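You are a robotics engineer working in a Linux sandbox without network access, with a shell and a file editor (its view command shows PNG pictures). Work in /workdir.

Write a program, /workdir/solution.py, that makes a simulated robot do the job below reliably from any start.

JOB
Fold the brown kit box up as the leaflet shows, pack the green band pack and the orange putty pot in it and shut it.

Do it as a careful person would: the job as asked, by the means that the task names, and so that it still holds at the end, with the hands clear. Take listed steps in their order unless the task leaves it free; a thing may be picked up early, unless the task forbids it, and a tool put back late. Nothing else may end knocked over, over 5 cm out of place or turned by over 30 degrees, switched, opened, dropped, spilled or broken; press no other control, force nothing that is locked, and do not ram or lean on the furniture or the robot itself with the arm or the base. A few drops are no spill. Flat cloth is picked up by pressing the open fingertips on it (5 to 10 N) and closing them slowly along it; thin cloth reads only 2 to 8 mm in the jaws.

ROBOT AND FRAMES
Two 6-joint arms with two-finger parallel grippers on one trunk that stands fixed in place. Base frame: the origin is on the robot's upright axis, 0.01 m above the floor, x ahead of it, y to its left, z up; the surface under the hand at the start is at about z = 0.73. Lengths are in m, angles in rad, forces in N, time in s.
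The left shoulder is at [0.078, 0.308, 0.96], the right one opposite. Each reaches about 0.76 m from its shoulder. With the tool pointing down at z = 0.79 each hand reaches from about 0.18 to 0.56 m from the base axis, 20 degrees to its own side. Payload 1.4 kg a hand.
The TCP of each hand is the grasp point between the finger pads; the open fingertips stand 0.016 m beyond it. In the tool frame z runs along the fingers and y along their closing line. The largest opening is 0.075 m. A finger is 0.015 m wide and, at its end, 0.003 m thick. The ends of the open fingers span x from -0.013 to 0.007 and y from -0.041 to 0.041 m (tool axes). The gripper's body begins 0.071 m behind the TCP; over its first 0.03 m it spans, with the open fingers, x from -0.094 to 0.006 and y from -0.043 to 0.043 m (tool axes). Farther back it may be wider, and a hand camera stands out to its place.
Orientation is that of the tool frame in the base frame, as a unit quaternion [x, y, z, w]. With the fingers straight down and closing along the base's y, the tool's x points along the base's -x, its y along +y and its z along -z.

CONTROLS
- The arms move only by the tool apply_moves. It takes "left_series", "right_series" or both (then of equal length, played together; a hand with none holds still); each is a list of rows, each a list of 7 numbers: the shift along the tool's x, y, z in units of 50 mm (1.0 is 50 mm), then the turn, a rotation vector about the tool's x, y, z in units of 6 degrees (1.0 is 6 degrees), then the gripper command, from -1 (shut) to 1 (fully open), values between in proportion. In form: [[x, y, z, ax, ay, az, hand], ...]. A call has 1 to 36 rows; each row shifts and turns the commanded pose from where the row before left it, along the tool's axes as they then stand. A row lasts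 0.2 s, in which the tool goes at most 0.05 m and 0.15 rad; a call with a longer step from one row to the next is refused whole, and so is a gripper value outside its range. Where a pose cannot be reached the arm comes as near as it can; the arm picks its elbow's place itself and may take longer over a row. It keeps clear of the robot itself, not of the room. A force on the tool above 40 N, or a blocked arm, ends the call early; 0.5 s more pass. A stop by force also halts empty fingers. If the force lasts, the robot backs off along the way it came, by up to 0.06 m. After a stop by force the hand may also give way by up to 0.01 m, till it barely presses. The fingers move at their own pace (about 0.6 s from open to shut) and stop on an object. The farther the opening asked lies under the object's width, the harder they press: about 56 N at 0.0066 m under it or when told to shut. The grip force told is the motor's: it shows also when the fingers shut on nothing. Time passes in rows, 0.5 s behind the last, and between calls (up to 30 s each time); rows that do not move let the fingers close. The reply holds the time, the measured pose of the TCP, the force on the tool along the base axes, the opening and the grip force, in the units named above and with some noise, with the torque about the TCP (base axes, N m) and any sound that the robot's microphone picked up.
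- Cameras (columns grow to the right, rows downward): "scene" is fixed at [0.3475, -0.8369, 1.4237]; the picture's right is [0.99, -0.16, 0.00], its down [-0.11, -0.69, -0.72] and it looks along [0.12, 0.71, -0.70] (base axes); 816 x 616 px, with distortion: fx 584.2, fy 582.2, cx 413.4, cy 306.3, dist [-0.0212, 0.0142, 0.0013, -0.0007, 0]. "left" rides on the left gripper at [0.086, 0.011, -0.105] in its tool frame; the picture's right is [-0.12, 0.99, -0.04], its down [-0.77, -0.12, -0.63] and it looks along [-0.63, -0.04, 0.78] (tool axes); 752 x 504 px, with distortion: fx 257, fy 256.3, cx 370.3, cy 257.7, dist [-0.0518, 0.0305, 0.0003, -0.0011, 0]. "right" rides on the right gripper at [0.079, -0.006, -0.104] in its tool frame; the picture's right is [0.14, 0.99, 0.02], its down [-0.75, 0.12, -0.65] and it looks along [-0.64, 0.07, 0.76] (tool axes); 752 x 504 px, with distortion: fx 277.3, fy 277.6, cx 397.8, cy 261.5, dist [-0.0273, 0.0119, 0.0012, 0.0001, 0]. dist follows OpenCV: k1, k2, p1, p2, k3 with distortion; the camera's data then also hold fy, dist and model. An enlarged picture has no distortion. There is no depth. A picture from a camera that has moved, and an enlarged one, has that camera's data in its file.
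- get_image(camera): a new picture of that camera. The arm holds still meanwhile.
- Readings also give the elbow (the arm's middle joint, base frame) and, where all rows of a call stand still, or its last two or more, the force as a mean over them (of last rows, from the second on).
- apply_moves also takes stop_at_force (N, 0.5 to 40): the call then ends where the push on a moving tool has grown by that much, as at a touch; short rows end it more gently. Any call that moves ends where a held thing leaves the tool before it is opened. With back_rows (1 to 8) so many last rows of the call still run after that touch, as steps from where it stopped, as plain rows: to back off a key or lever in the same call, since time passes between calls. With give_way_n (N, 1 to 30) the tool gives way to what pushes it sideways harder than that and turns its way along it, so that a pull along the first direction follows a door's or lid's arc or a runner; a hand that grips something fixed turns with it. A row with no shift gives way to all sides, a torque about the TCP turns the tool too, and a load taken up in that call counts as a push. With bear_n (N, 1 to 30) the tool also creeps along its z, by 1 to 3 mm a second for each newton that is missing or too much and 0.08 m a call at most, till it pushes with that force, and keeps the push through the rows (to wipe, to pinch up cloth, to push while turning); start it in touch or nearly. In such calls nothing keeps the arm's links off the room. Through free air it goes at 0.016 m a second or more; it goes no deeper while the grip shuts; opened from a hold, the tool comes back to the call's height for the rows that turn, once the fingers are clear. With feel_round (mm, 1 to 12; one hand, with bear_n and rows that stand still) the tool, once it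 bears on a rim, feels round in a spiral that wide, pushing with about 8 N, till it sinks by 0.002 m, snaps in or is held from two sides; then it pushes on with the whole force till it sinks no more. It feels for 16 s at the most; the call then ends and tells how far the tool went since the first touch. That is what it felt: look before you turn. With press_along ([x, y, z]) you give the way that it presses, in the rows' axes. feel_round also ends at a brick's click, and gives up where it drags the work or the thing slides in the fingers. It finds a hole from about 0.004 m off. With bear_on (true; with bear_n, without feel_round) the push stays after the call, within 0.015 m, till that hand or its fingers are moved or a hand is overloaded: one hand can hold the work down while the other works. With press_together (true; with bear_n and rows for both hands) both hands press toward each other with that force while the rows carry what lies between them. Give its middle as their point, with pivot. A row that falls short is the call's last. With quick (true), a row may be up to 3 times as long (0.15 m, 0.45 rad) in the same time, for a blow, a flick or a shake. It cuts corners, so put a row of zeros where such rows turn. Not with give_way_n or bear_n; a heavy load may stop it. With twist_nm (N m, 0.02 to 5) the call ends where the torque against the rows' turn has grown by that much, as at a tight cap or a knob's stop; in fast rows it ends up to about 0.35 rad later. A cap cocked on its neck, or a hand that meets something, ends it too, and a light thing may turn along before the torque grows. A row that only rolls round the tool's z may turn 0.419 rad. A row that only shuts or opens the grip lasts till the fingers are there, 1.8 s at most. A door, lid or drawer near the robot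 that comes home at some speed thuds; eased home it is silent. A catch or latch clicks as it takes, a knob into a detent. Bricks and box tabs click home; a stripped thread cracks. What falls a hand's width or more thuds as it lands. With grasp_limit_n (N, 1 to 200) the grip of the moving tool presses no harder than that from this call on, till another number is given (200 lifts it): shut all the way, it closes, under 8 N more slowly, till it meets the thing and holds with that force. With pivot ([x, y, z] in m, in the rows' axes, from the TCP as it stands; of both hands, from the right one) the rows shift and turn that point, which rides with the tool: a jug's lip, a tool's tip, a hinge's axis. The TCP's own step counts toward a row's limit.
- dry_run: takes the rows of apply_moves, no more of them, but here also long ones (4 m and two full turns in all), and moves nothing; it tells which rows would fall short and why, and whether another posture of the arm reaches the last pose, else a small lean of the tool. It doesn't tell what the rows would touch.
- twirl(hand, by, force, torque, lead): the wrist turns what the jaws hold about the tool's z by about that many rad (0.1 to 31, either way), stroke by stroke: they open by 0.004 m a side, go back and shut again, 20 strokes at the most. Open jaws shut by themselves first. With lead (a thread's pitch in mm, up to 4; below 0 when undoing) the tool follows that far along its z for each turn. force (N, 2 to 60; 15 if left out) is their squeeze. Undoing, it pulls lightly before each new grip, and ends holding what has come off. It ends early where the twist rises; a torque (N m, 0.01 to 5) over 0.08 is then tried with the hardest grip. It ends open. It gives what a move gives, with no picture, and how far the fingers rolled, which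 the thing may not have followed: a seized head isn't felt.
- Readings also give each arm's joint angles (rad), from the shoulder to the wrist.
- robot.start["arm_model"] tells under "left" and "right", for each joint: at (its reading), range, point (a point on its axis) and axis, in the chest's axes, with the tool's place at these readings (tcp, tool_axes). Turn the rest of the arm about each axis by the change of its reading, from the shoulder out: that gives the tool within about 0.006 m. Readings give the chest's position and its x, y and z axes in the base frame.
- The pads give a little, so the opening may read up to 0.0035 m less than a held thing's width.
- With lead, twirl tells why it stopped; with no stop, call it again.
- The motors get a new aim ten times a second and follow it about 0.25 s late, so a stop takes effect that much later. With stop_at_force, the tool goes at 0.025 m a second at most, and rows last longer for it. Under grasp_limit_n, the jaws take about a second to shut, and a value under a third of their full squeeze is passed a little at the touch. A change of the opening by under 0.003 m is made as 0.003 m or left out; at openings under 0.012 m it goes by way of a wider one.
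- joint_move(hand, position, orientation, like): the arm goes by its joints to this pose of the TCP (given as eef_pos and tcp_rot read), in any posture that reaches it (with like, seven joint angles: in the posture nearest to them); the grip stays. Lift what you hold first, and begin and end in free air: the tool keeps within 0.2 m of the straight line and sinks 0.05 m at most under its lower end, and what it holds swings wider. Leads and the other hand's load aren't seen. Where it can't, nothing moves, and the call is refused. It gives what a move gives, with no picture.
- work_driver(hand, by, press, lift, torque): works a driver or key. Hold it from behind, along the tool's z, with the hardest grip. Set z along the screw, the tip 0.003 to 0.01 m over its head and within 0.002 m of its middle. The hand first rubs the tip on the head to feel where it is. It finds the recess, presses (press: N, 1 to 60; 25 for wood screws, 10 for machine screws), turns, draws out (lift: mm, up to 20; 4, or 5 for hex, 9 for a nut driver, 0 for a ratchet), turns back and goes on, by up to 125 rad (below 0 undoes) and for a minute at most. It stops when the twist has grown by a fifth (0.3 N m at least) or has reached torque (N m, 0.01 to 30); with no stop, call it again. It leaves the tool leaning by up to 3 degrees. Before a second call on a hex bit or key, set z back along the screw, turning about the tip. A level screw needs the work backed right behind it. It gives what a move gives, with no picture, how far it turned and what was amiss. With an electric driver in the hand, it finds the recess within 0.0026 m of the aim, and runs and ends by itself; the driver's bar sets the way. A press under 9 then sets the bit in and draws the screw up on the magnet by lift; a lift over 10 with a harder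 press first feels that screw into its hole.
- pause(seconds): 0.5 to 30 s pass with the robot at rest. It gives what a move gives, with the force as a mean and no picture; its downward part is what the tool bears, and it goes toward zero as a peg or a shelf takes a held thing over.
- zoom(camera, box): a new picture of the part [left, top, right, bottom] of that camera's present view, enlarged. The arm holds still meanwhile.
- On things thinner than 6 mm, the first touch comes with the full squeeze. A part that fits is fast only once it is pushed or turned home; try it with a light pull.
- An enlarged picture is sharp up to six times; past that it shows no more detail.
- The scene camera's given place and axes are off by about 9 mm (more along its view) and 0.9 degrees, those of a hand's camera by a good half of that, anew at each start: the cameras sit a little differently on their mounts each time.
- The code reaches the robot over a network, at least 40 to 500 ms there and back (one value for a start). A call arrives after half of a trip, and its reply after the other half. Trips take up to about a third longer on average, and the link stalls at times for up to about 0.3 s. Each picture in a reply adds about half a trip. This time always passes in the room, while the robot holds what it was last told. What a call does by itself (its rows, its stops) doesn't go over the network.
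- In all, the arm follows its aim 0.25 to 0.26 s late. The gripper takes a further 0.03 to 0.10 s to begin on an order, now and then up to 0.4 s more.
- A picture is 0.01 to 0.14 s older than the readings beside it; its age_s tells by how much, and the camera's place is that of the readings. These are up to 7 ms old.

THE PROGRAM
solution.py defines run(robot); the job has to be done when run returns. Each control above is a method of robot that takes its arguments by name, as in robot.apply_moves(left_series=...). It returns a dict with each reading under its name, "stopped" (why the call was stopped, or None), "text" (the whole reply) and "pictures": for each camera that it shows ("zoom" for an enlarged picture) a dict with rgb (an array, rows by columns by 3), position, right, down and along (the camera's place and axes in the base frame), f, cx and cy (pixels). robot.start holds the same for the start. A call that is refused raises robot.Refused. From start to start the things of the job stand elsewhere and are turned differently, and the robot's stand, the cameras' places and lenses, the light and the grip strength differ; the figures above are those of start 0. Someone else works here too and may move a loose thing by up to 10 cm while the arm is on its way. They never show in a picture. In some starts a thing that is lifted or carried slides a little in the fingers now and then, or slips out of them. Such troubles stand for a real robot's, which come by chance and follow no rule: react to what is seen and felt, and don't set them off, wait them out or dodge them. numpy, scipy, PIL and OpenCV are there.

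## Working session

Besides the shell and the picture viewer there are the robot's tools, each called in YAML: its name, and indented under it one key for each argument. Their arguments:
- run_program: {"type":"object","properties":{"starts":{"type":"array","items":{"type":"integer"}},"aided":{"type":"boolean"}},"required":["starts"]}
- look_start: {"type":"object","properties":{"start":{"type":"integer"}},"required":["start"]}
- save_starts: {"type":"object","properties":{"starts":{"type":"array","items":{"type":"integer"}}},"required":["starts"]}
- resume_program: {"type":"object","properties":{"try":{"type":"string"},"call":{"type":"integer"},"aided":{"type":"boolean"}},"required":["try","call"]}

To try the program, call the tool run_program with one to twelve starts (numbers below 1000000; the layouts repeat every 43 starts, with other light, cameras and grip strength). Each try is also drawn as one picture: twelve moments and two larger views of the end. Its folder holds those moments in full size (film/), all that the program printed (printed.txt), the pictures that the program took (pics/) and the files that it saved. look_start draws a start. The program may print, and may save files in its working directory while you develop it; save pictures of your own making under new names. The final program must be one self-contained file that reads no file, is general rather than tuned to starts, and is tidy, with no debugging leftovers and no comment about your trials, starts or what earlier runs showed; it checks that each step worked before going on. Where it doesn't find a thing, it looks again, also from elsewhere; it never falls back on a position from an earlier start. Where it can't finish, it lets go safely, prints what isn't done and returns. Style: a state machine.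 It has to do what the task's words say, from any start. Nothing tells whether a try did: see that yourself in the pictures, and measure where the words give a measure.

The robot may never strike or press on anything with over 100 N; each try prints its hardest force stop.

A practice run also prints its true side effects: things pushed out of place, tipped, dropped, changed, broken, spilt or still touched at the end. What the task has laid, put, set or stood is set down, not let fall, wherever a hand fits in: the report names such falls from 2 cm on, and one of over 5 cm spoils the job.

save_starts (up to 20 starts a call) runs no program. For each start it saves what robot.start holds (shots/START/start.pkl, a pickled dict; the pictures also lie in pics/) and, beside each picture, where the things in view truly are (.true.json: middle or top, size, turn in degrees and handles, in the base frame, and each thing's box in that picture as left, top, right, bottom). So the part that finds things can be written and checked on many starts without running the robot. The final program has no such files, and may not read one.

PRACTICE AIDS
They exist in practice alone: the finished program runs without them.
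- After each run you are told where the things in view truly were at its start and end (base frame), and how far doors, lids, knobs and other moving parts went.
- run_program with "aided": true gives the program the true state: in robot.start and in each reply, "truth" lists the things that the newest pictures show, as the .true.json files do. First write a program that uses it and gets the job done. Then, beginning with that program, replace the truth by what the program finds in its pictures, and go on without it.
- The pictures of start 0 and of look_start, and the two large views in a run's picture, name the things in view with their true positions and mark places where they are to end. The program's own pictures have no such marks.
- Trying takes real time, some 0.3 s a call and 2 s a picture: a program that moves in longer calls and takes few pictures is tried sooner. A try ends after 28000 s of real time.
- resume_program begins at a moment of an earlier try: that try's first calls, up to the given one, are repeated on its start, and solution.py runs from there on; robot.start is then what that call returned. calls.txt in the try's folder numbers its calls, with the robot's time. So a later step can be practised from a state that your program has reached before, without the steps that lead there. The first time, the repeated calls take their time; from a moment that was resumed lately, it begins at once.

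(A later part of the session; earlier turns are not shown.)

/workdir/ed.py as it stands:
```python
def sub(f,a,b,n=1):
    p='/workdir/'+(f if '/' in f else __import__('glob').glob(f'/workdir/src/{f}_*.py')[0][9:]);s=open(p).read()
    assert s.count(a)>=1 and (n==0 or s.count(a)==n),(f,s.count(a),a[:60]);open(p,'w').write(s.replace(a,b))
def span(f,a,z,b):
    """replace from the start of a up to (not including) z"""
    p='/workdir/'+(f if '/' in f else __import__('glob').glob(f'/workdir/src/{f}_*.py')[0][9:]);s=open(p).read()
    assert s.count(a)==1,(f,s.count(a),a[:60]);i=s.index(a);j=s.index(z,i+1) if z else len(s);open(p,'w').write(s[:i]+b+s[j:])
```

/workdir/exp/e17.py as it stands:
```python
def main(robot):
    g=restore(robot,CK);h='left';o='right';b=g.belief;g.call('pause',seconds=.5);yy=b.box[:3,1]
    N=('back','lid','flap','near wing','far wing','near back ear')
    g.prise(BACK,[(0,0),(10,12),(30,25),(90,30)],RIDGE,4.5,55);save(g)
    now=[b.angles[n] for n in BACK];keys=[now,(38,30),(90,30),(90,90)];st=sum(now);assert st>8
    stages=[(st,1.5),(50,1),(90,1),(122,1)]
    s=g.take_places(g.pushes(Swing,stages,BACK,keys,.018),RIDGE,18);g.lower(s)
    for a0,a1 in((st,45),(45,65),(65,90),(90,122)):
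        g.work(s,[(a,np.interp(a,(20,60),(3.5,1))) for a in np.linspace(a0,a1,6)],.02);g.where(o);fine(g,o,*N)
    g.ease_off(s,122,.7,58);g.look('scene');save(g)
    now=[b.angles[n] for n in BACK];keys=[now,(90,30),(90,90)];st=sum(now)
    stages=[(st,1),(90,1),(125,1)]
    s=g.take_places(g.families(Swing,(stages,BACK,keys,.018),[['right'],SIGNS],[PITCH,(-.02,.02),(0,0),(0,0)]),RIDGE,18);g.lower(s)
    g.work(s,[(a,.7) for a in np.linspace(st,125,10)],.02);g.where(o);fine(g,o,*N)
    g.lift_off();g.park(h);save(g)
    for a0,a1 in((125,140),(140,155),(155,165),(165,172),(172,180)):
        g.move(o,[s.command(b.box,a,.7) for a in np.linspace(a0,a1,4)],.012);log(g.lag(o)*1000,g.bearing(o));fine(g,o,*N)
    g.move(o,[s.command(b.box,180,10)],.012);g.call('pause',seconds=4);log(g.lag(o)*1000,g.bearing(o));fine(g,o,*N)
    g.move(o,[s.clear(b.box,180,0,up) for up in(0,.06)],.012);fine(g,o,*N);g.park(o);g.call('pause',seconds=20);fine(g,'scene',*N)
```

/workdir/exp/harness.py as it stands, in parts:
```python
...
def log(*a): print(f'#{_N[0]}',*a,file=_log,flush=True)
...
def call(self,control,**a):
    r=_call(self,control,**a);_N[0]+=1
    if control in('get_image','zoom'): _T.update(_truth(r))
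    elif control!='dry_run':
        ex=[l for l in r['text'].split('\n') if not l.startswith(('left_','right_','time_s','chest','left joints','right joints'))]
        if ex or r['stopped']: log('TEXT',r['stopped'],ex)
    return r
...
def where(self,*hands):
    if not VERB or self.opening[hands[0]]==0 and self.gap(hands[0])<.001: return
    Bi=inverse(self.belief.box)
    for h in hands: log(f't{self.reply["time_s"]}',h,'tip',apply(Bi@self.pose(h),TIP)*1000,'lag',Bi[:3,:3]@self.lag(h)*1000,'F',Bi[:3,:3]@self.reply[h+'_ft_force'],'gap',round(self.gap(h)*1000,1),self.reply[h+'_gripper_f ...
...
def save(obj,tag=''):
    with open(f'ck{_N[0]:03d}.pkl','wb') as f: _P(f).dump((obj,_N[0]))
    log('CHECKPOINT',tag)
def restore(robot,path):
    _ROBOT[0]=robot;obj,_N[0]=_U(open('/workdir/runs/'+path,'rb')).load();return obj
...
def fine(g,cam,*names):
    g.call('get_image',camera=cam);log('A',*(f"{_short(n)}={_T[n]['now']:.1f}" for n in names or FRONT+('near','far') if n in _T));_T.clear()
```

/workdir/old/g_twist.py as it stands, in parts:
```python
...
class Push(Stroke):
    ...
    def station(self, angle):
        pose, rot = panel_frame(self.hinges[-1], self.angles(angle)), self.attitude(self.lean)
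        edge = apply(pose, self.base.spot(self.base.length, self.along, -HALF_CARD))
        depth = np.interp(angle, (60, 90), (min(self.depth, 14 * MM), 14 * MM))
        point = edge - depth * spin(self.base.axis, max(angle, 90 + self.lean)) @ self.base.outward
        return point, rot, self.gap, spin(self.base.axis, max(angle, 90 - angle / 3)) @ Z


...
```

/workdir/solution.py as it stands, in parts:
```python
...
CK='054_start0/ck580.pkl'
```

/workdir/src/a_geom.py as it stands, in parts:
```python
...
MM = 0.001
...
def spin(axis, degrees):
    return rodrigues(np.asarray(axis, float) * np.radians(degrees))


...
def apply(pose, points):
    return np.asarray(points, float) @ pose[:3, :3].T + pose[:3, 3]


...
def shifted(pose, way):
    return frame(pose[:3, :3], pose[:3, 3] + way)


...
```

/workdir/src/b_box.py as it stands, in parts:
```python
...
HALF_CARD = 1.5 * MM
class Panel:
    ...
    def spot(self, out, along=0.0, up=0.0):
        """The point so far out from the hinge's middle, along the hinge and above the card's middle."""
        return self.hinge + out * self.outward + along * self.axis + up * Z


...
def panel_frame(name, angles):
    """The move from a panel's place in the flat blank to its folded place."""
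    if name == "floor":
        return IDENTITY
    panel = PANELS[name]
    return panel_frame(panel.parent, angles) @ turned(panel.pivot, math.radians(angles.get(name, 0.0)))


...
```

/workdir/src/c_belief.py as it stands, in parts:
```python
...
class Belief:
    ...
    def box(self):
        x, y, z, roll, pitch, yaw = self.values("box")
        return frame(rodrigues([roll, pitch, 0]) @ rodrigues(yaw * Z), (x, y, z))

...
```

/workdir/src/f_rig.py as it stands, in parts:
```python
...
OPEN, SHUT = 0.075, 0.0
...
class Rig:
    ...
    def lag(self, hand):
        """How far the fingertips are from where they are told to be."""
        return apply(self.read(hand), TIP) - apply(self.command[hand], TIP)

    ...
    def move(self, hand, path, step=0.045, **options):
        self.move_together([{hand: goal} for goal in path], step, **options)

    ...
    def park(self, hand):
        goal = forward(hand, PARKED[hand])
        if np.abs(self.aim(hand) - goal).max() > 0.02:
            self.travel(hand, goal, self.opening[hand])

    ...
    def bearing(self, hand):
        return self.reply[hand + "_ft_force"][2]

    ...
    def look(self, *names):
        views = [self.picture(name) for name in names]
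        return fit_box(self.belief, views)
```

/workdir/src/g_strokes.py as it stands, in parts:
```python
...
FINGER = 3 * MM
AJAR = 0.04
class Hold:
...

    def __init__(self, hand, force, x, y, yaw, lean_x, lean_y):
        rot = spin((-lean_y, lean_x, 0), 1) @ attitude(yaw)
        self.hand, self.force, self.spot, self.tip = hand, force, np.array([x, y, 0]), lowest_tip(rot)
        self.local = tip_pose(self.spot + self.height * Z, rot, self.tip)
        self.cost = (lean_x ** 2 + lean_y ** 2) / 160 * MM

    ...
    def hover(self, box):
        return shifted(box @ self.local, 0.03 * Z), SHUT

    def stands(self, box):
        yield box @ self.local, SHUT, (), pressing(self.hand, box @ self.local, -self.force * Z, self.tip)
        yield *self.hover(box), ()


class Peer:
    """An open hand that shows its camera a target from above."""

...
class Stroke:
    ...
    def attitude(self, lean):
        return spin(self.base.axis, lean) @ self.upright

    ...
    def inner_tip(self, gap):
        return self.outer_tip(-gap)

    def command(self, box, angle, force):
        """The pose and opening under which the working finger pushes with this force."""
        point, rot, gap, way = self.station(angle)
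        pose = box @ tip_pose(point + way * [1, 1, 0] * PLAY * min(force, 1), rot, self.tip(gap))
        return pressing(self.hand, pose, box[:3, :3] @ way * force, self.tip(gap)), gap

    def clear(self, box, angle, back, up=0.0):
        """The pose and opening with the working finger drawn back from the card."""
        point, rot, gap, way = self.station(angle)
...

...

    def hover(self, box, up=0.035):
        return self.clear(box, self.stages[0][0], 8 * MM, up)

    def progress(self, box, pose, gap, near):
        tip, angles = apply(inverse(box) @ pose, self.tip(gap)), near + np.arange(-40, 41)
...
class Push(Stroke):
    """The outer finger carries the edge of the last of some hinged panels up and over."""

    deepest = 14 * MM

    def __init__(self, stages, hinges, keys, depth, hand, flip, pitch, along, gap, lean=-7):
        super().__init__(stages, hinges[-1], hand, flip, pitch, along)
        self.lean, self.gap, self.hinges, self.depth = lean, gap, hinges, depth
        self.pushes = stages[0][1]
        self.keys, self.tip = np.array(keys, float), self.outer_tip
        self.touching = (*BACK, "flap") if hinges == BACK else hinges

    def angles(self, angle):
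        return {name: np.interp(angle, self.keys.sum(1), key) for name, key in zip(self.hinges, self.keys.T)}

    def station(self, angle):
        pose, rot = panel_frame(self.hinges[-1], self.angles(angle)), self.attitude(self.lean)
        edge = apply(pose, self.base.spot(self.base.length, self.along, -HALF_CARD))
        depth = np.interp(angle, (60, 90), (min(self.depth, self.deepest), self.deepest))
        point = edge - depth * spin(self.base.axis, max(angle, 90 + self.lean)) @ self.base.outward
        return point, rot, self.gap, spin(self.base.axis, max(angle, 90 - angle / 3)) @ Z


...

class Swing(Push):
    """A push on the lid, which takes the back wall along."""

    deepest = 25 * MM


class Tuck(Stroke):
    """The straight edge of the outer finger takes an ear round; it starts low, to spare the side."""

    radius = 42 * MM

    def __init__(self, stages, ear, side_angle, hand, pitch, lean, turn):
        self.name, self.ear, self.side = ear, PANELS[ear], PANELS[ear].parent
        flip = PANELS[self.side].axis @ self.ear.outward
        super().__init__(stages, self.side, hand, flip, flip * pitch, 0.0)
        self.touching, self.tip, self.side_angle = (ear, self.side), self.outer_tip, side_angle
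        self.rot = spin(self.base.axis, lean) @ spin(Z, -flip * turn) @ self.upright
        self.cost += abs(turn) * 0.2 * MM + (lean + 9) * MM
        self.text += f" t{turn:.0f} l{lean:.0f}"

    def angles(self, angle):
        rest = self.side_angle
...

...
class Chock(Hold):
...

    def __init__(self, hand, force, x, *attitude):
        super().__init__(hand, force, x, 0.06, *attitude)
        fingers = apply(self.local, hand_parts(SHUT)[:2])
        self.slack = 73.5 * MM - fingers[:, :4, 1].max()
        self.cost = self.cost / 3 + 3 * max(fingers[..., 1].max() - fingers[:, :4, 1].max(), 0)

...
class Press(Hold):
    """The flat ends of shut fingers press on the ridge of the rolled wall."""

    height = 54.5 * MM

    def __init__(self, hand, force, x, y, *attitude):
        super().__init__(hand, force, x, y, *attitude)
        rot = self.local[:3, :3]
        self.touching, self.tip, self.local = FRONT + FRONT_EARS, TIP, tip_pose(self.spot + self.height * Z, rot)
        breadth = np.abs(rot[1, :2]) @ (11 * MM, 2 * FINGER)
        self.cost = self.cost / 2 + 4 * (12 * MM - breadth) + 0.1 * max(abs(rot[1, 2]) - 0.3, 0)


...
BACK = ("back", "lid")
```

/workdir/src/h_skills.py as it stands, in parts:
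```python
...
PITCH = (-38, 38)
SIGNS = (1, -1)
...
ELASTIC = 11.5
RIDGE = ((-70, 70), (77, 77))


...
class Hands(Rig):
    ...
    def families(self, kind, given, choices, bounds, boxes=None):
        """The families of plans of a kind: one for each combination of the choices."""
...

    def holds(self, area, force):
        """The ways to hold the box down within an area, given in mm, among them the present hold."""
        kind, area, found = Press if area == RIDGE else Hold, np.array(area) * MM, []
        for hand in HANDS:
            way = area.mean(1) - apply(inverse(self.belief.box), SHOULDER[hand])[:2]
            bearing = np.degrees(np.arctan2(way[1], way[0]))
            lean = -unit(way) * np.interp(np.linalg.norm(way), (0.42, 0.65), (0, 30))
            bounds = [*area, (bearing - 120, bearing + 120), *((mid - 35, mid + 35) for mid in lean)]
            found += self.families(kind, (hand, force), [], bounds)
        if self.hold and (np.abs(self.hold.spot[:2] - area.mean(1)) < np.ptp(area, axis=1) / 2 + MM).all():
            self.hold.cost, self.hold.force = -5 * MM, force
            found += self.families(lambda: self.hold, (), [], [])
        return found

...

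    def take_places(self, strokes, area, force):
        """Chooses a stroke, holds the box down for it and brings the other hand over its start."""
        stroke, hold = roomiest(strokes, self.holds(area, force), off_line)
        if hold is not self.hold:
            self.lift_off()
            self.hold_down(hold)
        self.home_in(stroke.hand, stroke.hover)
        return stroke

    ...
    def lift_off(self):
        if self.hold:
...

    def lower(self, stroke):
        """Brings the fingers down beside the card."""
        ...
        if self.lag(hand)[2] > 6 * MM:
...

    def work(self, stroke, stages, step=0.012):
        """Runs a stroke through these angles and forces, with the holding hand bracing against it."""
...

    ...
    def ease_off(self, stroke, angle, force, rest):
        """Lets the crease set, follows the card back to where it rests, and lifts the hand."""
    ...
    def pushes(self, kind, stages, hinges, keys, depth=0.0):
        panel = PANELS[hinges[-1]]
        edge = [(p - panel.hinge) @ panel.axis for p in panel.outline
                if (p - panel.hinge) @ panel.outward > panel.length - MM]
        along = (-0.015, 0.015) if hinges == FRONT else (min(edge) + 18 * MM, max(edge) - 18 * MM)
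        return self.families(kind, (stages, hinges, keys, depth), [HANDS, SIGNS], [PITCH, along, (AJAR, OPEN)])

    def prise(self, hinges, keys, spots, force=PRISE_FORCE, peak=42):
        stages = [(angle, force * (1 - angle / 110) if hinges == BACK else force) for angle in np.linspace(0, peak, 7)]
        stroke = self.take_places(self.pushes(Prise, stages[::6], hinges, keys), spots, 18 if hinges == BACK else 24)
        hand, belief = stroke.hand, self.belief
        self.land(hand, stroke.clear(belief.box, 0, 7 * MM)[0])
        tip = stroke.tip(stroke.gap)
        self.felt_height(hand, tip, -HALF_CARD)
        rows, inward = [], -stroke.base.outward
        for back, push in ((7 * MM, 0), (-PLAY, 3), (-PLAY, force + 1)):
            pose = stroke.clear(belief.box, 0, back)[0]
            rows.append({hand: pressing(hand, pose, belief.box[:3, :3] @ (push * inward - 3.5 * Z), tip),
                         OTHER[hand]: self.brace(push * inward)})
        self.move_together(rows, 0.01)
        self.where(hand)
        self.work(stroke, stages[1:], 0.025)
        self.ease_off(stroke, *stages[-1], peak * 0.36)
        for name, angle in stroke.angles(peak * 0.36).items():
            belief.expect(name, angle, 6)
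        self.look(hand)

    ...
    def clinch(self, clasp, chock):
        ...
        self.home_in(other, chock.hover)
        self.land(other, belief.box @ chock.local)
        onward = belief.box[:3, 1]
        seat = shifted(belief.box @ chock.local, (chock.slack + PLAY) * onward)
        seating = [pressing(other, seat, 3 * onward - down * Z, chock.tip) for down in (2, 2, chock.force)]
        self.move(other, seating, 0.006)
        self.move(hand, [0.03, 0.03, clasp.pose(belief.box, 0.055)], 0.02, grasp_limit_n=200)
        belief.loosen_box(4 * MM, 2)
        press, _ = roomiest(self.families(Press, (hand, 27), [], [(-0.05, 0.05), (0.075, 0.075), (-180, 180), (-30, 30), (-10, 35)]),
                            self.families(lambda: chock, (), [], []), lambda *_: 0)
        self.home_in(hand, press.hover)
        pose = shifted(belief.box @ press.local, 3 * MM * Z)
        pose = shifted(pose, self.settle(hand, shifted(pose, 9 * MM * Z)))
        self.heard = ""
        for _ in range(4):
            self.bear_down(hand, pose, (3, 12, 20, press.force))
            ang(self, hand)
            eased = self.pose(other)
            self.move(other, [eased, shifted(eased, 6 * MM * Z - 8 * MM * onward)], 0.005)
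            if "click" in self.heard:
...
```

```bash
cd /workdir && python3 - <<'E'
from ed import *
sub('h','force * (1 - angle / 110) if hinges == BACK else force','force')
sub('exp/e17.py','    g.prise(BACK','    #g.prise(BACK')
sub('exp/e17.py','keys=[now,(38,30),(90,30),(90,90)];st=sum(now);assert st>8','keys=[now,(5,30),(30,35),(90,32),(90,90)];st=sum(now)')
sub('exp/e17.py','((st,45),','((st,25),(25,45),')
sub('exp/e17.py','(20,60),(3.5,1)','(25,65),(4.5,1)')
E
./mk exp/e17.py 057_start0/ck607.pkl
```

```text
(no output)
```

resume_program:
  try: "057_start0"
  call: 607
  aided: true

```text
start 0: the program ran to its end; ended at 1051 s after 36 calls; force stops 0; side effects: kit box roll is still touched; picture: runs/058_start0/film.png
truly, at the start (base frame, m): brown kit box middle [0.387, -0.178, 0.732], turned -168.0 degrees; green band pack middle [0.556, 0.026, 0.749], turned 94.0 degrees; brown kit box inside top [0.388, -0.18, 0.733], turned -168.0 degrees; orange putty pot middle [0.591, -0.101, 0.752], turned 96.0 degrees; blue lead middle [0.452, 0.393, 0.743]; brown kit box right side middle [0.272, -0.202, 0.732], turned to -0.0 degrees (shut 90.0, open 0.0); red lead middle [0.452, 0.361, 0.743]; brown kit box back wall middle [0.409, -0.284, 0.732], turned to 0.0 degrees (shut 90.0, open 0.0); brown kit box right back ear middle [0.294, -0.307, 0.732], turned to -0.0 degrees (shut 90.0, open 0.0); black lead middle [0.453, 0.33, 0.743]; brown kit box front wall middle [0.366, -0.072, 0.732], turned to 0.1 degrees (shut 90.0, open 0.0); brown kit box right front ear middle [0.25, -0.097, 0.732], turned to 0.1 degrees (shut 90.0, open 0.0); blue plug middle [0.223, 0.39, 0.747], turned 90.0 degrees; red plug middle [0.224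, 0.359, 0.747], turned -88.0 degrees; yellow lead middle [0.453, 0.299, 0.743]; brown kit box wall top middle [0.36, -0.043, 0.732], turned to 0.0 degrees (shut 90.0, open 0.0)
truly, at the end (base frame, m): brown kit box middle [0.378, 0.002, 0.732], turned 178.0 degrees; green band pack middle [0.556, 0.026, 0.749], turned 94.0 degrees; brown kit box inside top [0.378, 0.0, 0.733], turned 178.0 degrees; orange putty pot middle [0.591, -0.101, 0.752], turned 96.0 degrees; brown kit box lid flap middle [0.369, -0.204, 0.894], turned to 44.7 degrees (shut 90.0, open 0.0); brown kit box left front ear middle [0.443, 0.078, 0.759], turned to 89.6 degrees (shut 90.0, open 0.0); brown kit box wall top middle [0.381, 0.081, 0.785], turned to 87.7 degrees (shut 90.0, open 0.0); brown kit box inner wall middle [0.381, 0.077, 0.759], turned to 91.5 degrees (shut 90.0, open 0.0); brown kit box front wall middle [0.381, 0.084, 0.758], turned to 89.5 degrees (shut 90.0, open 0.0); brown kit box left side middle [0.47, -0.002, 0.758], turned to 89.1 degrees (shut 90.0, open 0.0); brown kit box lid middle [0.371, -0.171, 0.807], turned to 48.5 degrees (shut 90.0, open 0.0); brown kit box right lid wing middle [0.286, -0.151, 0.821], turned to 95.3 degrees (shut 90.0, open 0.0); brown kit box right front ear middle [0.318, 0.083, 0.759], turned to 89.6 degrees (shut 90.0, open 0.0); muscle stimulator middle [0.584, 0.181, 0.789], turned -179.0 degrees; brown kit box left lid wing middle [0.456, -0.158, 0.821], turned to 94.9 degrees (shut 90.0, open 0.0); kit goods board middle [0.57, -0.02, 0.735], turned -80.0 degrees
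truly, parts that move: brown kit box right side turns from 90 (shut) to 0 (open) degrees: -0 at the start, -0 to 89.2 on the way, 89.2 at the end; brown kit box back wall turns from 90 (shut) to 0 (open) degrees: 0 at the start, 0 to 0 on the way, -0 at the end; brown kit box right back ear turns from 90 (shut) to 0 (open) degrees: -0 at the start, -0 to 136.3 on the way, 136.3 at the end; brown kit box front wall turns from 90 (shut) to 0 (open) degrees: 0.1 at the start, 0.1 to 90.5 on the way, 89.5 at the end; brown kit box right front ear turns from 90 (shut) to 0 (open) degrees: 0.1 at the start, 0.1 to 90.1 on the way, 89.6 at the end; brown kit box wall top turns from 90 (shut) to 0 (open) degrees: 0 at the start, 0 to 87.8 on the way, 87.7 at the end; brown kit box lid turns from 90 (shut) to 0 (open) degrees: 0 at the start, 0 to 91.9 on the way, 48.5 at the end; brown kit box lid flap turns from 90 (shut) to 0 (open) degrees: 103.7 at the start, 10.7 to 103.7 on the way, 44.7 at the end
```

```bash
cd /workdir && ./L
```

```text
/workdir/runs/058_start0
#608 roomiest 2.6 42 Swing right lid at58 f-1 p8 g40 Hold left [70 77] lean [15 14] x [-0.1 1]
#612 fit l92/133 box [371 -20 736] 2.8 d [-13 -12 4] 0 front=90/90 rim=88/88 inner=91/92 lid=8 flap=104 near=89/89 nfe=90/90 nbe=73 nw=95 far=89/89 ffe=90/90 fbe=72/72 fw=95
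#614 fit l107/143 box [370 -10 736] 3.5 d [-14 -2 4] 0 
#616 fit l94/158 box [373 -8 736] 3.5 d [-11 -0 4] 1 
#625 fit r161/166 box [370 -8 736] 3.4 d [-14 0 4] 0 
#629 t1030.5 right tip [-58.9 -252.5 48.9] lag [-6.1 -23.5 -6.4] F [-2.8 -8 0.4] gap 39.5 4.0 tilt [-6 -6.1]
#630 A lid=19.5 flap=102.9 nw=95.3 fw=94.8
#631 t1032.6 right tip [-57.3 -219.7 101.9] lag [-6.1 -14.6 -5.3] F [-1.4 -4.6 0] gap 39.5 2.1 tilt [-6.6 -6.5]
#632 A lid=41.6 flap=99.0 nw=95.3 fw=94.8
#633 t1035.0 right tip [-55.1 -166.2 146.9] lag [-4 -2.8 -2.9] F [-2.8 -1.8 -2.8] gap 39.5 2.0 tilt [-7.3 -7.1]
#634 A lid=57.5 flap=73.6 nw=95.3 fw=94.8 nbe=72.5
#635 t1037.1 right tip [-50.8 -88.2 174] lag [-0.2 -4.5 -2.3] F [-4.1 -4.3 -1.2] gap 39.9 5.3 tilt [-8 -7.2]
#636 A lid=83.3 flap=42.6 nw=95.3 fw=94.8 nbe=72.5
#637 t1040.3 right tip [-57.6 -0.7 165.1] lag [-7.1 -13.8 -1.8] F [-4.4 -6.5 2.2] gap 39.5 3.3 tilt [-6.7 -5.2]
#638 A lid=91.8 flap=11.1 nw=107.9 fw=107.7 nbe=136.1
#639 t1045.2 right tip [-57.4 0.9 165.2] lag [-6.9 -12.2 -1.6] F [-2.7 -4.3 2] gap 39.5 3.0 tilt [-6.9 -5.4] lid=91.9 flap=10.7 nbe=136.3 nw=108.1 fbe=136.6 fw=107.9
#643 fit s85/143 box [368 2 736] -2.2 d [-10 0 4] 0 lid=48/48 flap=45/45 nbe=73 nw=96/95 fbe=72 fw=95/95
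#643 CHECKPOINT 
#643 WHY (np.float64(-7.8), [(-8, Swing right lid at13 f-1 p29 g0), (3, Hold left [70 77] lean [15 14] x [-0.1 1])])
#643 Traceback (most recent call last): >run:1687 >main:1719 >take_places:1388 >roomiest:893
<run_path>.Trouble: the hands have no room for the next step
```

```bash
cd /workdir && python3 - <<'E'
from ed import *
sub('g','''    deepest = 14 * MM

''','')
sub('g','(min(self.depth, self.deepest), self.deepest))','(min(self.depth, 14 * MM), 14 * MM))')
span('g','class Swing(Push):','class Tuck','''class Swing(Push):
    """The back of a shut finger, sloping under the lid, swings it and the back wall up and over."""

    def __init__(self, stages, keys, depths, hand, flip, pitch, along, lean):
        super().__init__(stages, BACK, keys, depths, hand, flip, pitch, along, SHUT, lean)
        self.tip = self.back_of_tip
        self.cost += abs(along) * 0.1 + (lean + 28) ** 2 / 60 * MM
        self.text += f" l{lean:.0f}"

    def back_of_tip(self, _):
        return self.inner_tip(2 * FINGER)

    def station(self, angle):
        edge = apply(panel_frame("lid", self.angles(angle)), self.base.spot(self.base.length, self.along, -HALF_CARD))
        depth = np.interp(angle, (self.stages[0][0], 120), self.depth)
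        point = edge - depth * spin(self.base.axis, max(angle, 100 + self.lean)) @ self.base.outward
        return point, self.attitude(self.lean), SHUT, spin(self.base.axis, max(angle, 70)) @ Z


''')
sub('h','[PITCH, along, (AJAR, OPEN)]','[PITCH, along, (0.055 if hinges == BACK else AJAR, OPEN)]')
E
cat > exp/e17.py <<'E'
def main(robot):
    g=restore(robot,CK);h='left';o='right';b=g.belief;g.call('pause',seconds=.5);yy=b.box[:3,1]
    N=('back','lid','flap','near wing','far wing','near back ear')
    def swing(keys,depths,end):
        now=[b.angles[n] for n in BACK];st=sum(now)
        s=g.take_places(g.families(Swing,([(st,1.5),(90,1),(end,1)],[now]+keys,depths),[['right'],SIGNS],[PITCH,(-.05,.05),(-35,-15)]),RIDGE,18);g.lower(s);return s,st
    g.prise(BACK,[(0,0),(3,14),(4,30)],RIDGE,7,34);save(g)
    s,st=swing([(8,30),(25,38),(90,35),(90,90)],(min(.025,.153*np.sin(np.radians(b.angles['lid']))-.005),.012),122)
    for a0,a1 in((st,25),(25,45),(45,65),(65,90),(90,122)):
        g.work(s,[(a,np.interp(a,(25,60),(2.5,.7))) for a in np.linspace(a0,a1,6)],.02);g.where(o);fine(g,'scene',*N)
    g.ease_off(s,122,.7,63);g.look('scene');save(g)
    s,st=swing([(90,33),(90,90)],(.032,.022),125)
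    g.work(s,[(a,.7) for a in np.linspace(st,125,10)],.02);g.where(o);fine(g,o,*N)
    g.lift_off();g.park(h);save(g)
    for a0,a1 in((125,140),(140,155),(155,165),(165,172),(172,180)):
        g.move(o,[s.command(b.box,a,.7) for a in np.linspace(a0,a1,4)],.012);log(g.lag(o)*1000,g.bearing(o));fine(g,'scene',*N)
    g.move(o,[s.command(b.box,180,10)],.012);g.call('pause',seconds=4);log(g.lag(o)*1000,g.bearing(o));fine(g,o,*N)
    g.move(o,[s.clear(b.box,180,0,up) for up in(0,.06)],.012);fine(g,o,*N);g.park(o);g.call('pause',seconds=20);fine(g,'scene',*N)
E
./mk exp/e17.py 054_start0/ck580.pkl
```

```text
(no output)
```

resume_program:
  try: "054_start0"
  call: 580
  aided: true

```text
start 0: the program ran to its end; ended at 1114 s after 85 calls; force stops 0; side effects: none; picture: runs/059_start0/film.png
truly, at the start (base frame, m): brown kit box middle [0.387, -0.178, 0.732], turned -168.0 degrees; green band pack middle [0.556, 0.026, 0.749], turned 94.0 degrees; brown kit box inside top [0.388, -0.18, 0.733], turned -168.0 degrees; orange putty pot middle [0.591, -0.101, 0.752], turned 96.0 degrees; blue lead middle [0.452, 0.393, 0.743]; brown kit box right side middle [0.272, -0.202, 0.732], turned to -0.0 degrees (shut 90.0, open 0.0); red lead middle [0.452, 0.361, 0.743]; brown kit box back wall middle [0.409, -0.284, 0.732], turned to 0.0 degrees (shut 90.0, open 0.0); brown kit box right back ear middle [0.294, -0.307, 0.732], turned to -0.0 degrees (shut 90.0, open 0.0); black lead middle [0.453, 0.33, 0.743]; brown kit box front wall middle [0.366, -0.072, 0.732], turned to 0.1 degrees (shut 90.0, open 0.0); brown kit box right front ear middle [0.25, -0.097, 0.732], turned to 0.1 degrees (shut 90.0, open 0.0); blue plug middle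 [0.223, 0.39, 0.747], turned 90.0 degrees; red plug middle [0.224, 0.359, 0.747], turned -88.0 degrees; yellow lead middle [0.453, 0.299, 0.743]; brown kit box wall top middle [0.36, -0.043, 0.732], turned to 0.0 degrees (shut 90.0, open 0.0)
truly, at the end (base frame, m): brown kit box middle [0.383, -0.009, 0.732], turned -177.0 degrees; green band pack middle [0.556, 0.026, 0.749], turned 94.0 degrees; brown kit box inside top [0.383, -0.011, 0.733], turned -177.0 degrees; orange putty pot middle [0.591, -0.101, 0.752], turned 96.0 degrees; blue shorts middle [0.377, -0.625, 0.763], its own corners (two of the hem, then the upper outer ends) [[0.325, -0.616, 0.731], [0.333, -0.737, 0.731], [0.442, -0.748, 0.735], [0.466, -0.599, 0.733]], the middle of its top edge [0.395, -0.704, 0.731], 19% lying open; brown kit box lid flap middle [0.399, -0.284, 0.781], turned to 103.8 degrees (shut 90.0, open 0.0); blue lead middle [0.452, 0.393, 0.743]; brown kit box right lid wing middle [0.311, -0.223, 0.767], turned to 95.3 degrees (shut 90.0, open 0.0); brown kit box lid middle [0.395, -0.219, 0.746], turned to 11.7 degrees (shut 90.0, open 0.0); suction unit middle [0.324, 0.179, 0.789], turned -179.0 degrees; green lead middle [0.453, 0.268, 0.743]; electrotherapy board middle [0.453, 0.27, 0.735], turned -179.0 degrees; brown kit box left lid wing middle [0.481, -0.213, 0.767], turned to 94.9 degrees (shut 90.0, open 0.0); brown kit box right back ear middle [0.324, -0.1, 0.759], turned to 72.5 degrees (shut 90.0, open 0.0)
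truly, parts that move: brown kit box right side turns from 90 (shut) to 0 (open) degrees: -0 at the start, -0 to 89.2 on the way, 89.1 at the end; brown kit box back wall turns from 90 (shut) to 0 (open) degrees: 0 at the start, -0.7 to 0 on the way, -0.7 at the end; brown kit box right back ear turns from 90 (shut) to 0 (open) degrees: -0 at the start, -0 to 72.5 on the way, 72.5 at the end; brown kit box front wall turns from 90 (shut) to 0 (open) degrees: 0.1 at the start, 0.1 to 90.6 on the way, 89.5 at the end; brown kit box right front ear turns from 90 (shut) to 0 (open) degrees: 0.1 at the start, 0.1 to 90.1 on the way, 89.6 at the end; brown kit box wall top turns from 90 (shut) to 0 (open) degrees: 0 at the start, 0 to 87.7 on the way, 87.7 at the end; brown kit box lid turns from 90 (shut) to 0 (open) degrees: 0 at the start, 0 to 34.1 on the way, 11.7 at the end; brown kit box lid flap turns from 90 (shut) to 0 (open) degrees: 103.7 at the start, 103.6 to 142.4 on the way, 103.8 at the end
```

```bash
cd /workdir && ./L
```

```text
/workdir/runs/059_start0
#581 roomiest 19.3 -2 Prise right lid at-2 f-1 p7 g60 Hold left [2 77] lean [-2 -2] x [-0.4 0.9]
#585 fit l130/146 box [373 -8 736] 3.1 d [-11 -1 4] 0 front=90/90 rim=88/88 inner=91/92 flap=104 near=89/89 nfe=90/90 nbe=73/72 nw=95 far=89/89 ffe=90 fbe=72/72 fw=95
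#595 fit r118/121 box [369 -8 736] 3.3 d [-15 -1 4] 0 
#600 t981.5 right tip [6.6 -265.9 1.8] lag [-1.1 -2.5 3.1] F [-3.7 0.2 10.2] gap 60.0 0.0 tilt [-6.6 -6.2]
#601 t983.5 right tip [7 -257.4 2.4] lag [1.9 -38.1 -5.5] F [-2.4 -10.1 5.3] gap 60.8 5.2 tilt [-6.6 -6.2]
#603 t990.1 right tip [8.6 -229.6 88.7] lag [1.1 -29.6 -7.8] F [1.1 -7.9 1.8] gap 60.8 4.2 tilt [-7 -7.1] lid=34.1
#607 fit r113/124 box [371 -12 736] 3.1 d [-14 -2 4] 0 lid=14/14
#607 CHECKPOINT 
#607 roomiest 11.0 8 Swing right lid at1 f-1 p-1 l-32 g0 Hold left [-47 77] lean [-15 12] x [0.3 0.9]
#611 fit l138/146 box [374 -12 736] 3.0 d [-11 -1 4] 0 
#619 fit r97/111 box [372 -13 737] 3.2 d [-12 -3 5] 0 
#624 A lid=10.0 flap=133.0 nw=95.3 fw=94.9
#626 A lid=13.0 flap=103.9 nw=95.3 fw=94.9
#628 A lid=13.0 flap=103.8 nw=95.3 fw=94.9
#630 A back=-0.2 nw=95.3 nbe=72.5
#632 A back=-0.2 nw=95.3 nbe=72.5 
#637 fit s138/182 box [372 -8 736] 3.4 d [-12 2 4] 0 
#637 CHECKPOINT 
#637 roomiest 7.7 7 Swing right lid at10 f-1 p2 l-35 g0 Hold left [-47 77] lean [-15 12] x [0.3 0.9]
#639 fit r111/157 box [372 -11 737] 2.7 d [-12 -1 5] 0 lid=9/10 flap=108/108
#644 A back=-0.7 nw=95.3 nbe=72.5
#647 CHECKPOINT 
#648 [-3.3 -1.7 -1.1] 1.3
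#649 A back=-0.7 nbe=72.5
#650 [-2.3 0.5 0.8] 1.6
#651 A back=-0.7 nbe=72.5
#652 [-1.4 -0.5 2] 2.3
#653 A back=-0.7 nbe=72.5
#654 [-1.9 -1.1 1.6] 2.2
#655 A back=-0.7 lid=11.7 nbe=72.5
#656 [-0.9 -0.9 0.8] 1.6
#657 A back=-0.7 lid=11.7 nbe=72.5
#659 [2.3 3.1 3.3] 1.9
#660 A back=-0.7 lid=11.7 nbe=72.5
#662 A back=-0.7 lid=11.7 nbe=72.5
#665 A lid=11.7 flap=103.8 nw=95.3 fw=94.9 nbe=72.5
```

```bash
cd /workdir && python3 - <<'E'
from ed import *
sub('g','''    def back_of_tip(self, _):''','''    def hover(self, box, up=0.035):
        return self.clear(box, self.stages[0][0], 14 * MM + 0.4 * up, up)

    def back_of_tip(self, _):''')
sub('exp/e17.py','    g.prise(BACK','    #g.prise(BACK')
E
./mk exp/e17.py 059_start0/ck607.pkl
```

```text
(no output)
```

resume_program:
  try: "059_start0"
  call: 607
  aided: true

```text
start 0: the program ran to its end; ended at 1114 s after 59 calls; force stops 0; side effects: none; picture: runs/060_start0/film.png
truly, at the start (base frame, m): brown kit box middle [0.387, -0.178, 0.732], turned -168.0 degrees; green band pack middle [0.556, 0.026, 0.749], turned 94.0 degrees; brown kit box inside top [0.388, -0.18, 0.733], turned -168.0 degrees; orange putty pot middle [0.591, -0.101, 0.752], turned 96.0 degrees; blue lead middle [0.452, 0.393, 0.743]; brown kit box right side middle [0.272, -0.202, 0.732], turned to -0.0 degrees (shut 90.0, open 0.0); red lead middle [0.452, 0.361, 0.743]; brown kit box back wall middle [0.409, -0.284, 0.732], turned to 0.0 degrees (shut 90.0, open 0.0); brown kit box right back ear middle [0.294, -0.307, 0.732], turned to -0.0 degrees (shut 90.0, open 0.0); black lead middle [0.453, 0.33, 0.743]; brown kit box front wall middle [0.366, -0.072, 0.732], turned to 0.1 degrees (shut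 90.0, open 0.0); brown kit box right front ear middle [0.25, -0.097, 0.732], turned to 0.1 degrees (shut 90.0, open 0.0); blue plug middle [0.223, 0.39, 0.747], turned 90.0 degrees; red plug middle [0.224, 0.359, 0.747], turned -88.0 degrees; yellow lead middle [0.453, 0.299, 0.743]; brown kit box wall top middle [0.36, -0.043, 0.732], turned to 0.0 degrees (shut 90.0, open 0.0)
truly, at the end (base frame, m): brown kit box middle [0.375, 0.047, 0.811], turned -174.0 degrees; green band pack middle [0.556, 0.026, 0.749], turned 94.0 degrees; brown kit box inside top [0.374, 0.048, 0.813], turned -174.0 degrees; orange putty pot middle [0.591, -0.101, 0.752], turned 96.0 degrees; blue shorts middle [0.377, -0.625, 0.763], its own corners (two of the hem, then the upper outer ends) [[0.325, -0.616, 0.731], [0.333, -0.737, 0.731], [0.442, -0.748, 0.735], [0.466, -0.599, 0.733]], the middle of its top edge [0.395, -0.704, 0.731], 19% lying open; brown kit box lid flap middle [0.36, 0.179, 0.968], turned to 94.3 degrees (shut 90.0, open 0.0); blue lead middle [0.452, 0.393, 0.743]; suction unit middle [0.324, 0.18, 0.789], turned -179.0 degrees; brown kit box right lid wing middle [0.283, 0.102, 0.948], turned to 95.1 degrees (shut 90.0, open 0.0); electrotherapy board middle [0.453, 0.27, 0.735], turned -179.0 degrees; brown kit box lid middle [0.369, 0.101, 0.966], turned to 70.9 degrees (shut 90.0, open 0.0); brown kit box left lid wing middle [0.453, 0.12, 0.948], turned to 94.6 degrees (shut 90.0, open 0.0); brown kit box right back ear middle [0.311, 0.046, 0.899], turned to 77.0 degrees (shut 90.0, open 0.0)
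truly, parts that move: brown kit box right side turns from 90 (shut) to 0 (open) degrees: -0 at the start, -0 to 89.2 on the way, 88.9 at the end; brown kit box back wall turns from 90 (shut) to 0 (open) degrees: 0 at the start, -1 to 31 on the way, 14.8 at the end; brown kit box right back ear turns from 90 (shut) to 0 (open) degrees: -0 at the start, -0 to 127.4 on the way, 77 at the end; brown kit box front wall turns from 90 (shut) to 0 (open) degrees: 0.1 at the start, 0.1 to 90.6 on the way, 89.5 at the end; brown kit box right front ear turns from 90 (shut) to 0 (open) degrees: 0.1 at the start, 0.1 to 90.9 on the way, 89.6 at the end; brown kit box wall top turns from 90 (shut) to 0 (open) degrees: 0 at the start, 0 to 87.8 on the way, 85.9 at the end; brown kit box lid turns from 90 (shut) to 0 (open) degrees: 0 at the start, 0 to 106.2 on the way, 70.9 at the end; brown kit box lid flap turns from 90 (shut) to 0 (open) degrees: 103.7 at the start, 94.3 to 109.5 on the way, 94.3 at the end
```

```bash
cd /workdir && ./L
```

```text
/workdir/runs/060_start0
#608 roomiest 11.0 8 Swing right lid at1 f-1 p-1 l-32 g0 Hold left [-47 77] lean [-15 12] x [0.3 0.9]
#612 fit l135/145 box [374 -12 736] 3.1 d [-11 -2 4] 0 front=90/90 rim=88/88 inner=91/92 lid=14 flap=104 near=89/89 nfe=90/90 nbe=73/72 nw=95 far=89/89 ffe=90/90 fbe=72/72 fw=95
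#620 fit r101/115 box [371 -13 737] 3.2 d [-13 -3 5] 0 
#625 A lid=22.3 flap=103.6 nw=95.3 fw=94.9
#627 A lid=31.9 flap=103.6 nw=95.3 fw=94.9
#629 A back=9.9 lid=49.7 flap=103.6 nw=95.3 fw=94.9
#631 A lid=74.2 flap=103.6 nw=95.3 fw=94.9 nbe=72.5
#632 TEXT None ['the left forearm leant on something, up to 10 N']
#633 A back=6.1 lid=105.6 flap=105.4 nw=104.2 fw=103.8 nbe=126.7
#634 TEXT None ['the left forearm leant on something, up to 5 N'] back=6.0 lid=105.6 nbe=126.7 nw=104.2 fbe=126.6 fw=104.2
#636 TEXT None ['the left forearm leant on something, up to 5 N']
#638 fit s0/124 box [371 -13 737] 3.2 d [-9 -22 -41] -9 tilt35 fw=95
#638 CHECKPOINT 
#638 roomiest 12.5 1 Swing right lid at6 f-1 p-10 l-33 g0 Hold left [-47 77] lean [-15 12] x [0.3 0.9]
#640 fit r6/157 box [367 -14 737] 3.9 d [-12 -22 -41] -8 tilt35 
#644 TEXT None ['the left forearm leant on something, up to 20 N']
#645 A back=6.6 lid=106.0 nw=105.4 fw=105.3 nbe=127.3
#646 TEXT None ['the left forearm leant on something, up to 19 N']
#647 TEXT None ['the left forearm leant on something, up to 8 N']
#648 CHECKPOINT 
#649 [2.9 -3.9 3] 3.3
#650 A back=14.7 lid=61.7 nw=95.2 fw=94.7 nbe=76.9
#651 [3 1.2 14.7] 19.4
#652 A back=15.2 lid=67.4 nw=95.2 fw=94.7 nbe=77.0
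#653 [9.3 4.7 24.6] 29.4
#654 A back=15.4 lid=74.6 nw=95.2 fw=94.7 nbe=77.1
#655 [-0.7 -1.7 2.6] 2.4
#656 A back=14.8 lid=70.9 nw=95.1 nbe=77.0
#657 [-0.4 -1.1 1.7] 2.8
#658 A back=14.8 lid=70.9 nw=95.1 nbe=77.0
#660 [-0.4 0.4 3] 1.4
#661 A back=14.8 lid=70.9 nw=95.1 nbe=77.0
#663 A back=14.8 lid=70.9 nw=95.1 fw=94.6 nbe=77.0
#666 A lid=70.9 flap=94.3 nw=95.1 fw=94.6 nbe=77.0
```

```bash
cd /workdir && python3 - <<'E'
from ed import *
sub('g','''    def __init__(self, hand, force, x, y, yaw, lean_x, lean_y):
''','''    def __init__(self, hand, force, folds, x, y, yaw, lean_x, lean_y):
        self.folds = folds
''')
sub('g','''        yield *self.hover(box), ()
''','''        yield *self.hover(box), ()
        if self.folds:
            yield box @ self.local, SHUT, self.folds
            yield *self.hover(box), self.folds
''')
sub('g','super().__init__(hand, force, x, 0.06, *attitude)','super().__init__(hand, force, (), x, 0.06, *attitude)')
sub('g','''x, y, *attitude):
        super().__init__(hand, force, x, y, *attitude)''','''x, *attitude):
        super().__init__(hand, force, (), x, 0.075, *attitude)''')
sub('g','height = 54.5 * MM','height = 57.5 * MM')
sub('h','shifted(belief.box @ press.local, 3 * MM * Z)','belief.box @ press.local')
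sub('h','(0.075, 0.075), ','')
sub('h','self.families(kind, (hand, force), [], bounds)','self.families(Hold, (hand, force, folds), [], bounds)')
sub('h','kind, area, found = Press if area == RIDGE else Hold, np','area, found = np')
sub('h','\nRIDGE = ((-70, 70), (77, 77))','')
sub('h','def holds(self, area, force):','def holds(self, area, force, folds):')
sub('h','self.hold.cost, self.hold.force = -5 * MM, force','self.hold.cost, self.hold.force, self.hold.folds = -5 * MM, force, folds')
sub('h','def take_places(self, strokes, area, force):','def take_places(self, strokes, area, force, folds=()):')
sub('h','self.holds(area, force), off_line','self.holds(area, force, folds), off_line')
sub('exp/e17.py','RIDGE,18)','((-55,55),(10,55)),18,dict(back=90,lid=38))')
sub('exp/e17.py',"g.look('scene');save(g)","g.look('scene');save(g);assert b.angles['back']>35")
E
./mk exp/e17.py 059_start0/ck607.pkl
```

```text
(no output)
```

resume_program:
  try: "059_start0"
  call: 607
  aided: true

```text
start 0: the program ran to its end; ended at 996 s after 1 calls; force stops 0; side effects: kit box roll is still touched; picture: runs/061_start0/film.png
truly, at the start (base frame, m): brown kit box middle [0.387, -0.178, 0.732], turned -168.0 degrees; green band pack middle [0.556, 0.026, 0.749], turned 94.0 degrees; brown kit box inside top [0.388, -0.18, 0.733], turned -168.0 degrees; orange putty pot middle [0.591, -0.101, 0.752], turned 96.0 degrees; blue lead middle [0.452, 0.393, 0.743]; brown kit box right side middle [0.272, -0.202, 0.732], turned to -0.0 degrees (shut 90.0, open 0.0); red lead middle [0.452, 0.361, 0.743]; brown kit box back wall middle [0.409, -0.284, 0.732], turned to 0.0 degrees (shut 90.0, open 0.0); brown kit box right back ear middle [0.294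, -0.307, 0.732], turned to -0.0 degrees (shut 90.0, open 0.0); black lead middle [0.453, 0.33, 0.743]; brown kit box front wall middle [0.366, -0.072, 0.732], turned to 0.1 degrees (shut 90.0, open 0.0); brown kit box right front ear middle [0.25, -0.097, 0.732], turned to 0.1 degrees (shut 90.0, open 0.0); blue plug middle [0.223, 0.39, 0.747], turned 90.0 degrees; red plug middle [0.224, 0.359, 0.747], turned -88.0 degrees; yellow lead middle [0.453, 0.299, 0.743]; brown kit box wall top middle [0.36, -0.043, 0.732], turned to 0.0 degrees (shut 90.0, open 0.0)
truly, at the end (base frame, m): brown kit box middle [0.385, -0.01, 0.732], turned -177.0 degrees; green band pack middle [0.556, 0.026, 0.749], turned 94.0 degrees; brown kit box inside top [0.385, -0.012, 0.733], turned -177.0 degrees; orange putty pot middle [0.591, -0.101, 0.752], turned 96.0 degrees; brown kit box wall top middle [0.38, 0.067, 0.785], turned to 87.7 degrees (shut 90.0, open 0.0); brown kit box lid flap middle [0.4, -0.283, 0.787], turned to 103.6 degrees (shut 90.0, open 0.0); brown kit box inner wall middle [0.381, 0.064, 0.759], turned to 91.5 degrees (shut 90.0, open 0.0); brown kit box front wall middle [0.38, 0.071, 0.758], turned to 90.5 degrees (shut 90.0, open 0.0); brown kit box left front ear middle [0.443, 0.071, 0.759], turned to 90.7 degrees (shut 90.0, open 0.0); brown kit box right front ear middle [0.318, 0.064, 0.759], turned to 90.0 degrees (shut 90.0, open 0.0); brown kit box lid middle [0.396, -0.219, 0.75], turned to 13.7 degrees (shut 90.0, open 0.0); brown kit box left lid wing middle [0.481, -0.213, 0.77], turned to 94.9 degrees (shut 90.0, open 0.0); brown kit box right lid wing middle [0.311, -0.222, 0.77], turned to 95.3 degrees (shut 90.0, open 0.0); brown kit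 box left side middle [0.477, -0.005, 0.758], turned to 89.1 degrees (shut 90.0, open 0.0); suction unit middle [0.324, 0.179, 0.789], turned -179.0 degrees; brown kit box right side middle [0.293, -0.015, 0.758], turned to 89.2 degrees (shut 90.0, open 0.0)
truly, parts that move: brown kit box right side turns from 90 (shut) to 0 (open) degrees: -0 at the start, -0 to 89.2 on the way, 89.2 at the end; brown kit box back wall turns from 90 (shut) to 0 (open) degrees: 0 at the start, 0 to 0 on the way, 0 at the end; brown kit box right back ear turns from 90 (shut) to 0 (open) degrees: -0 at the start, -0 to -0 on the way, -0 at the end; brown kit box front wall turns from 90 (shut) to 0 (open) degrees: 0.1 at the start, 0.1 to 90.5 on the way, 90.5 at the end; brown kit box right front ear turns from 90 (shut) to 0 (open) degrees: 0.1 at the start, 0.1 to 90 on the way, 90 at the end; brown kit box wall top turns from 90 (shut) to 0 (open) degrees: 0 at the start, 0 to 87.7 on the way, 87.7 at the end; brown kit box lid flap turns from 90 (shut) to 0 (open) degrees: 103.6 at the start, 103.6 to 103.6 on the way, 103.6 at the end; brown kit box inner wall turns from 90 (shut) to 0 (open) degrees: 91.5 at the start, 91.5 to 91.5 on the way, 91.5 at the end
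```

```bash
cd /workdir && ./L
```

```text
/workdir/runs/061_start0
#608 WHY (np.float64(-14.3), [(18, Swing right lid at-5 f-1 p8 l-32 g0), (-14, Hold left [22 30] lean [0 26] x [-1 -0.1])])
#608 Traceback (most recent call last): >run:1704 >main:1731 >swing:1729 >take_places:1405 >roomiest:893
<run_path>.Trouble: the hands have no room for the next step
```

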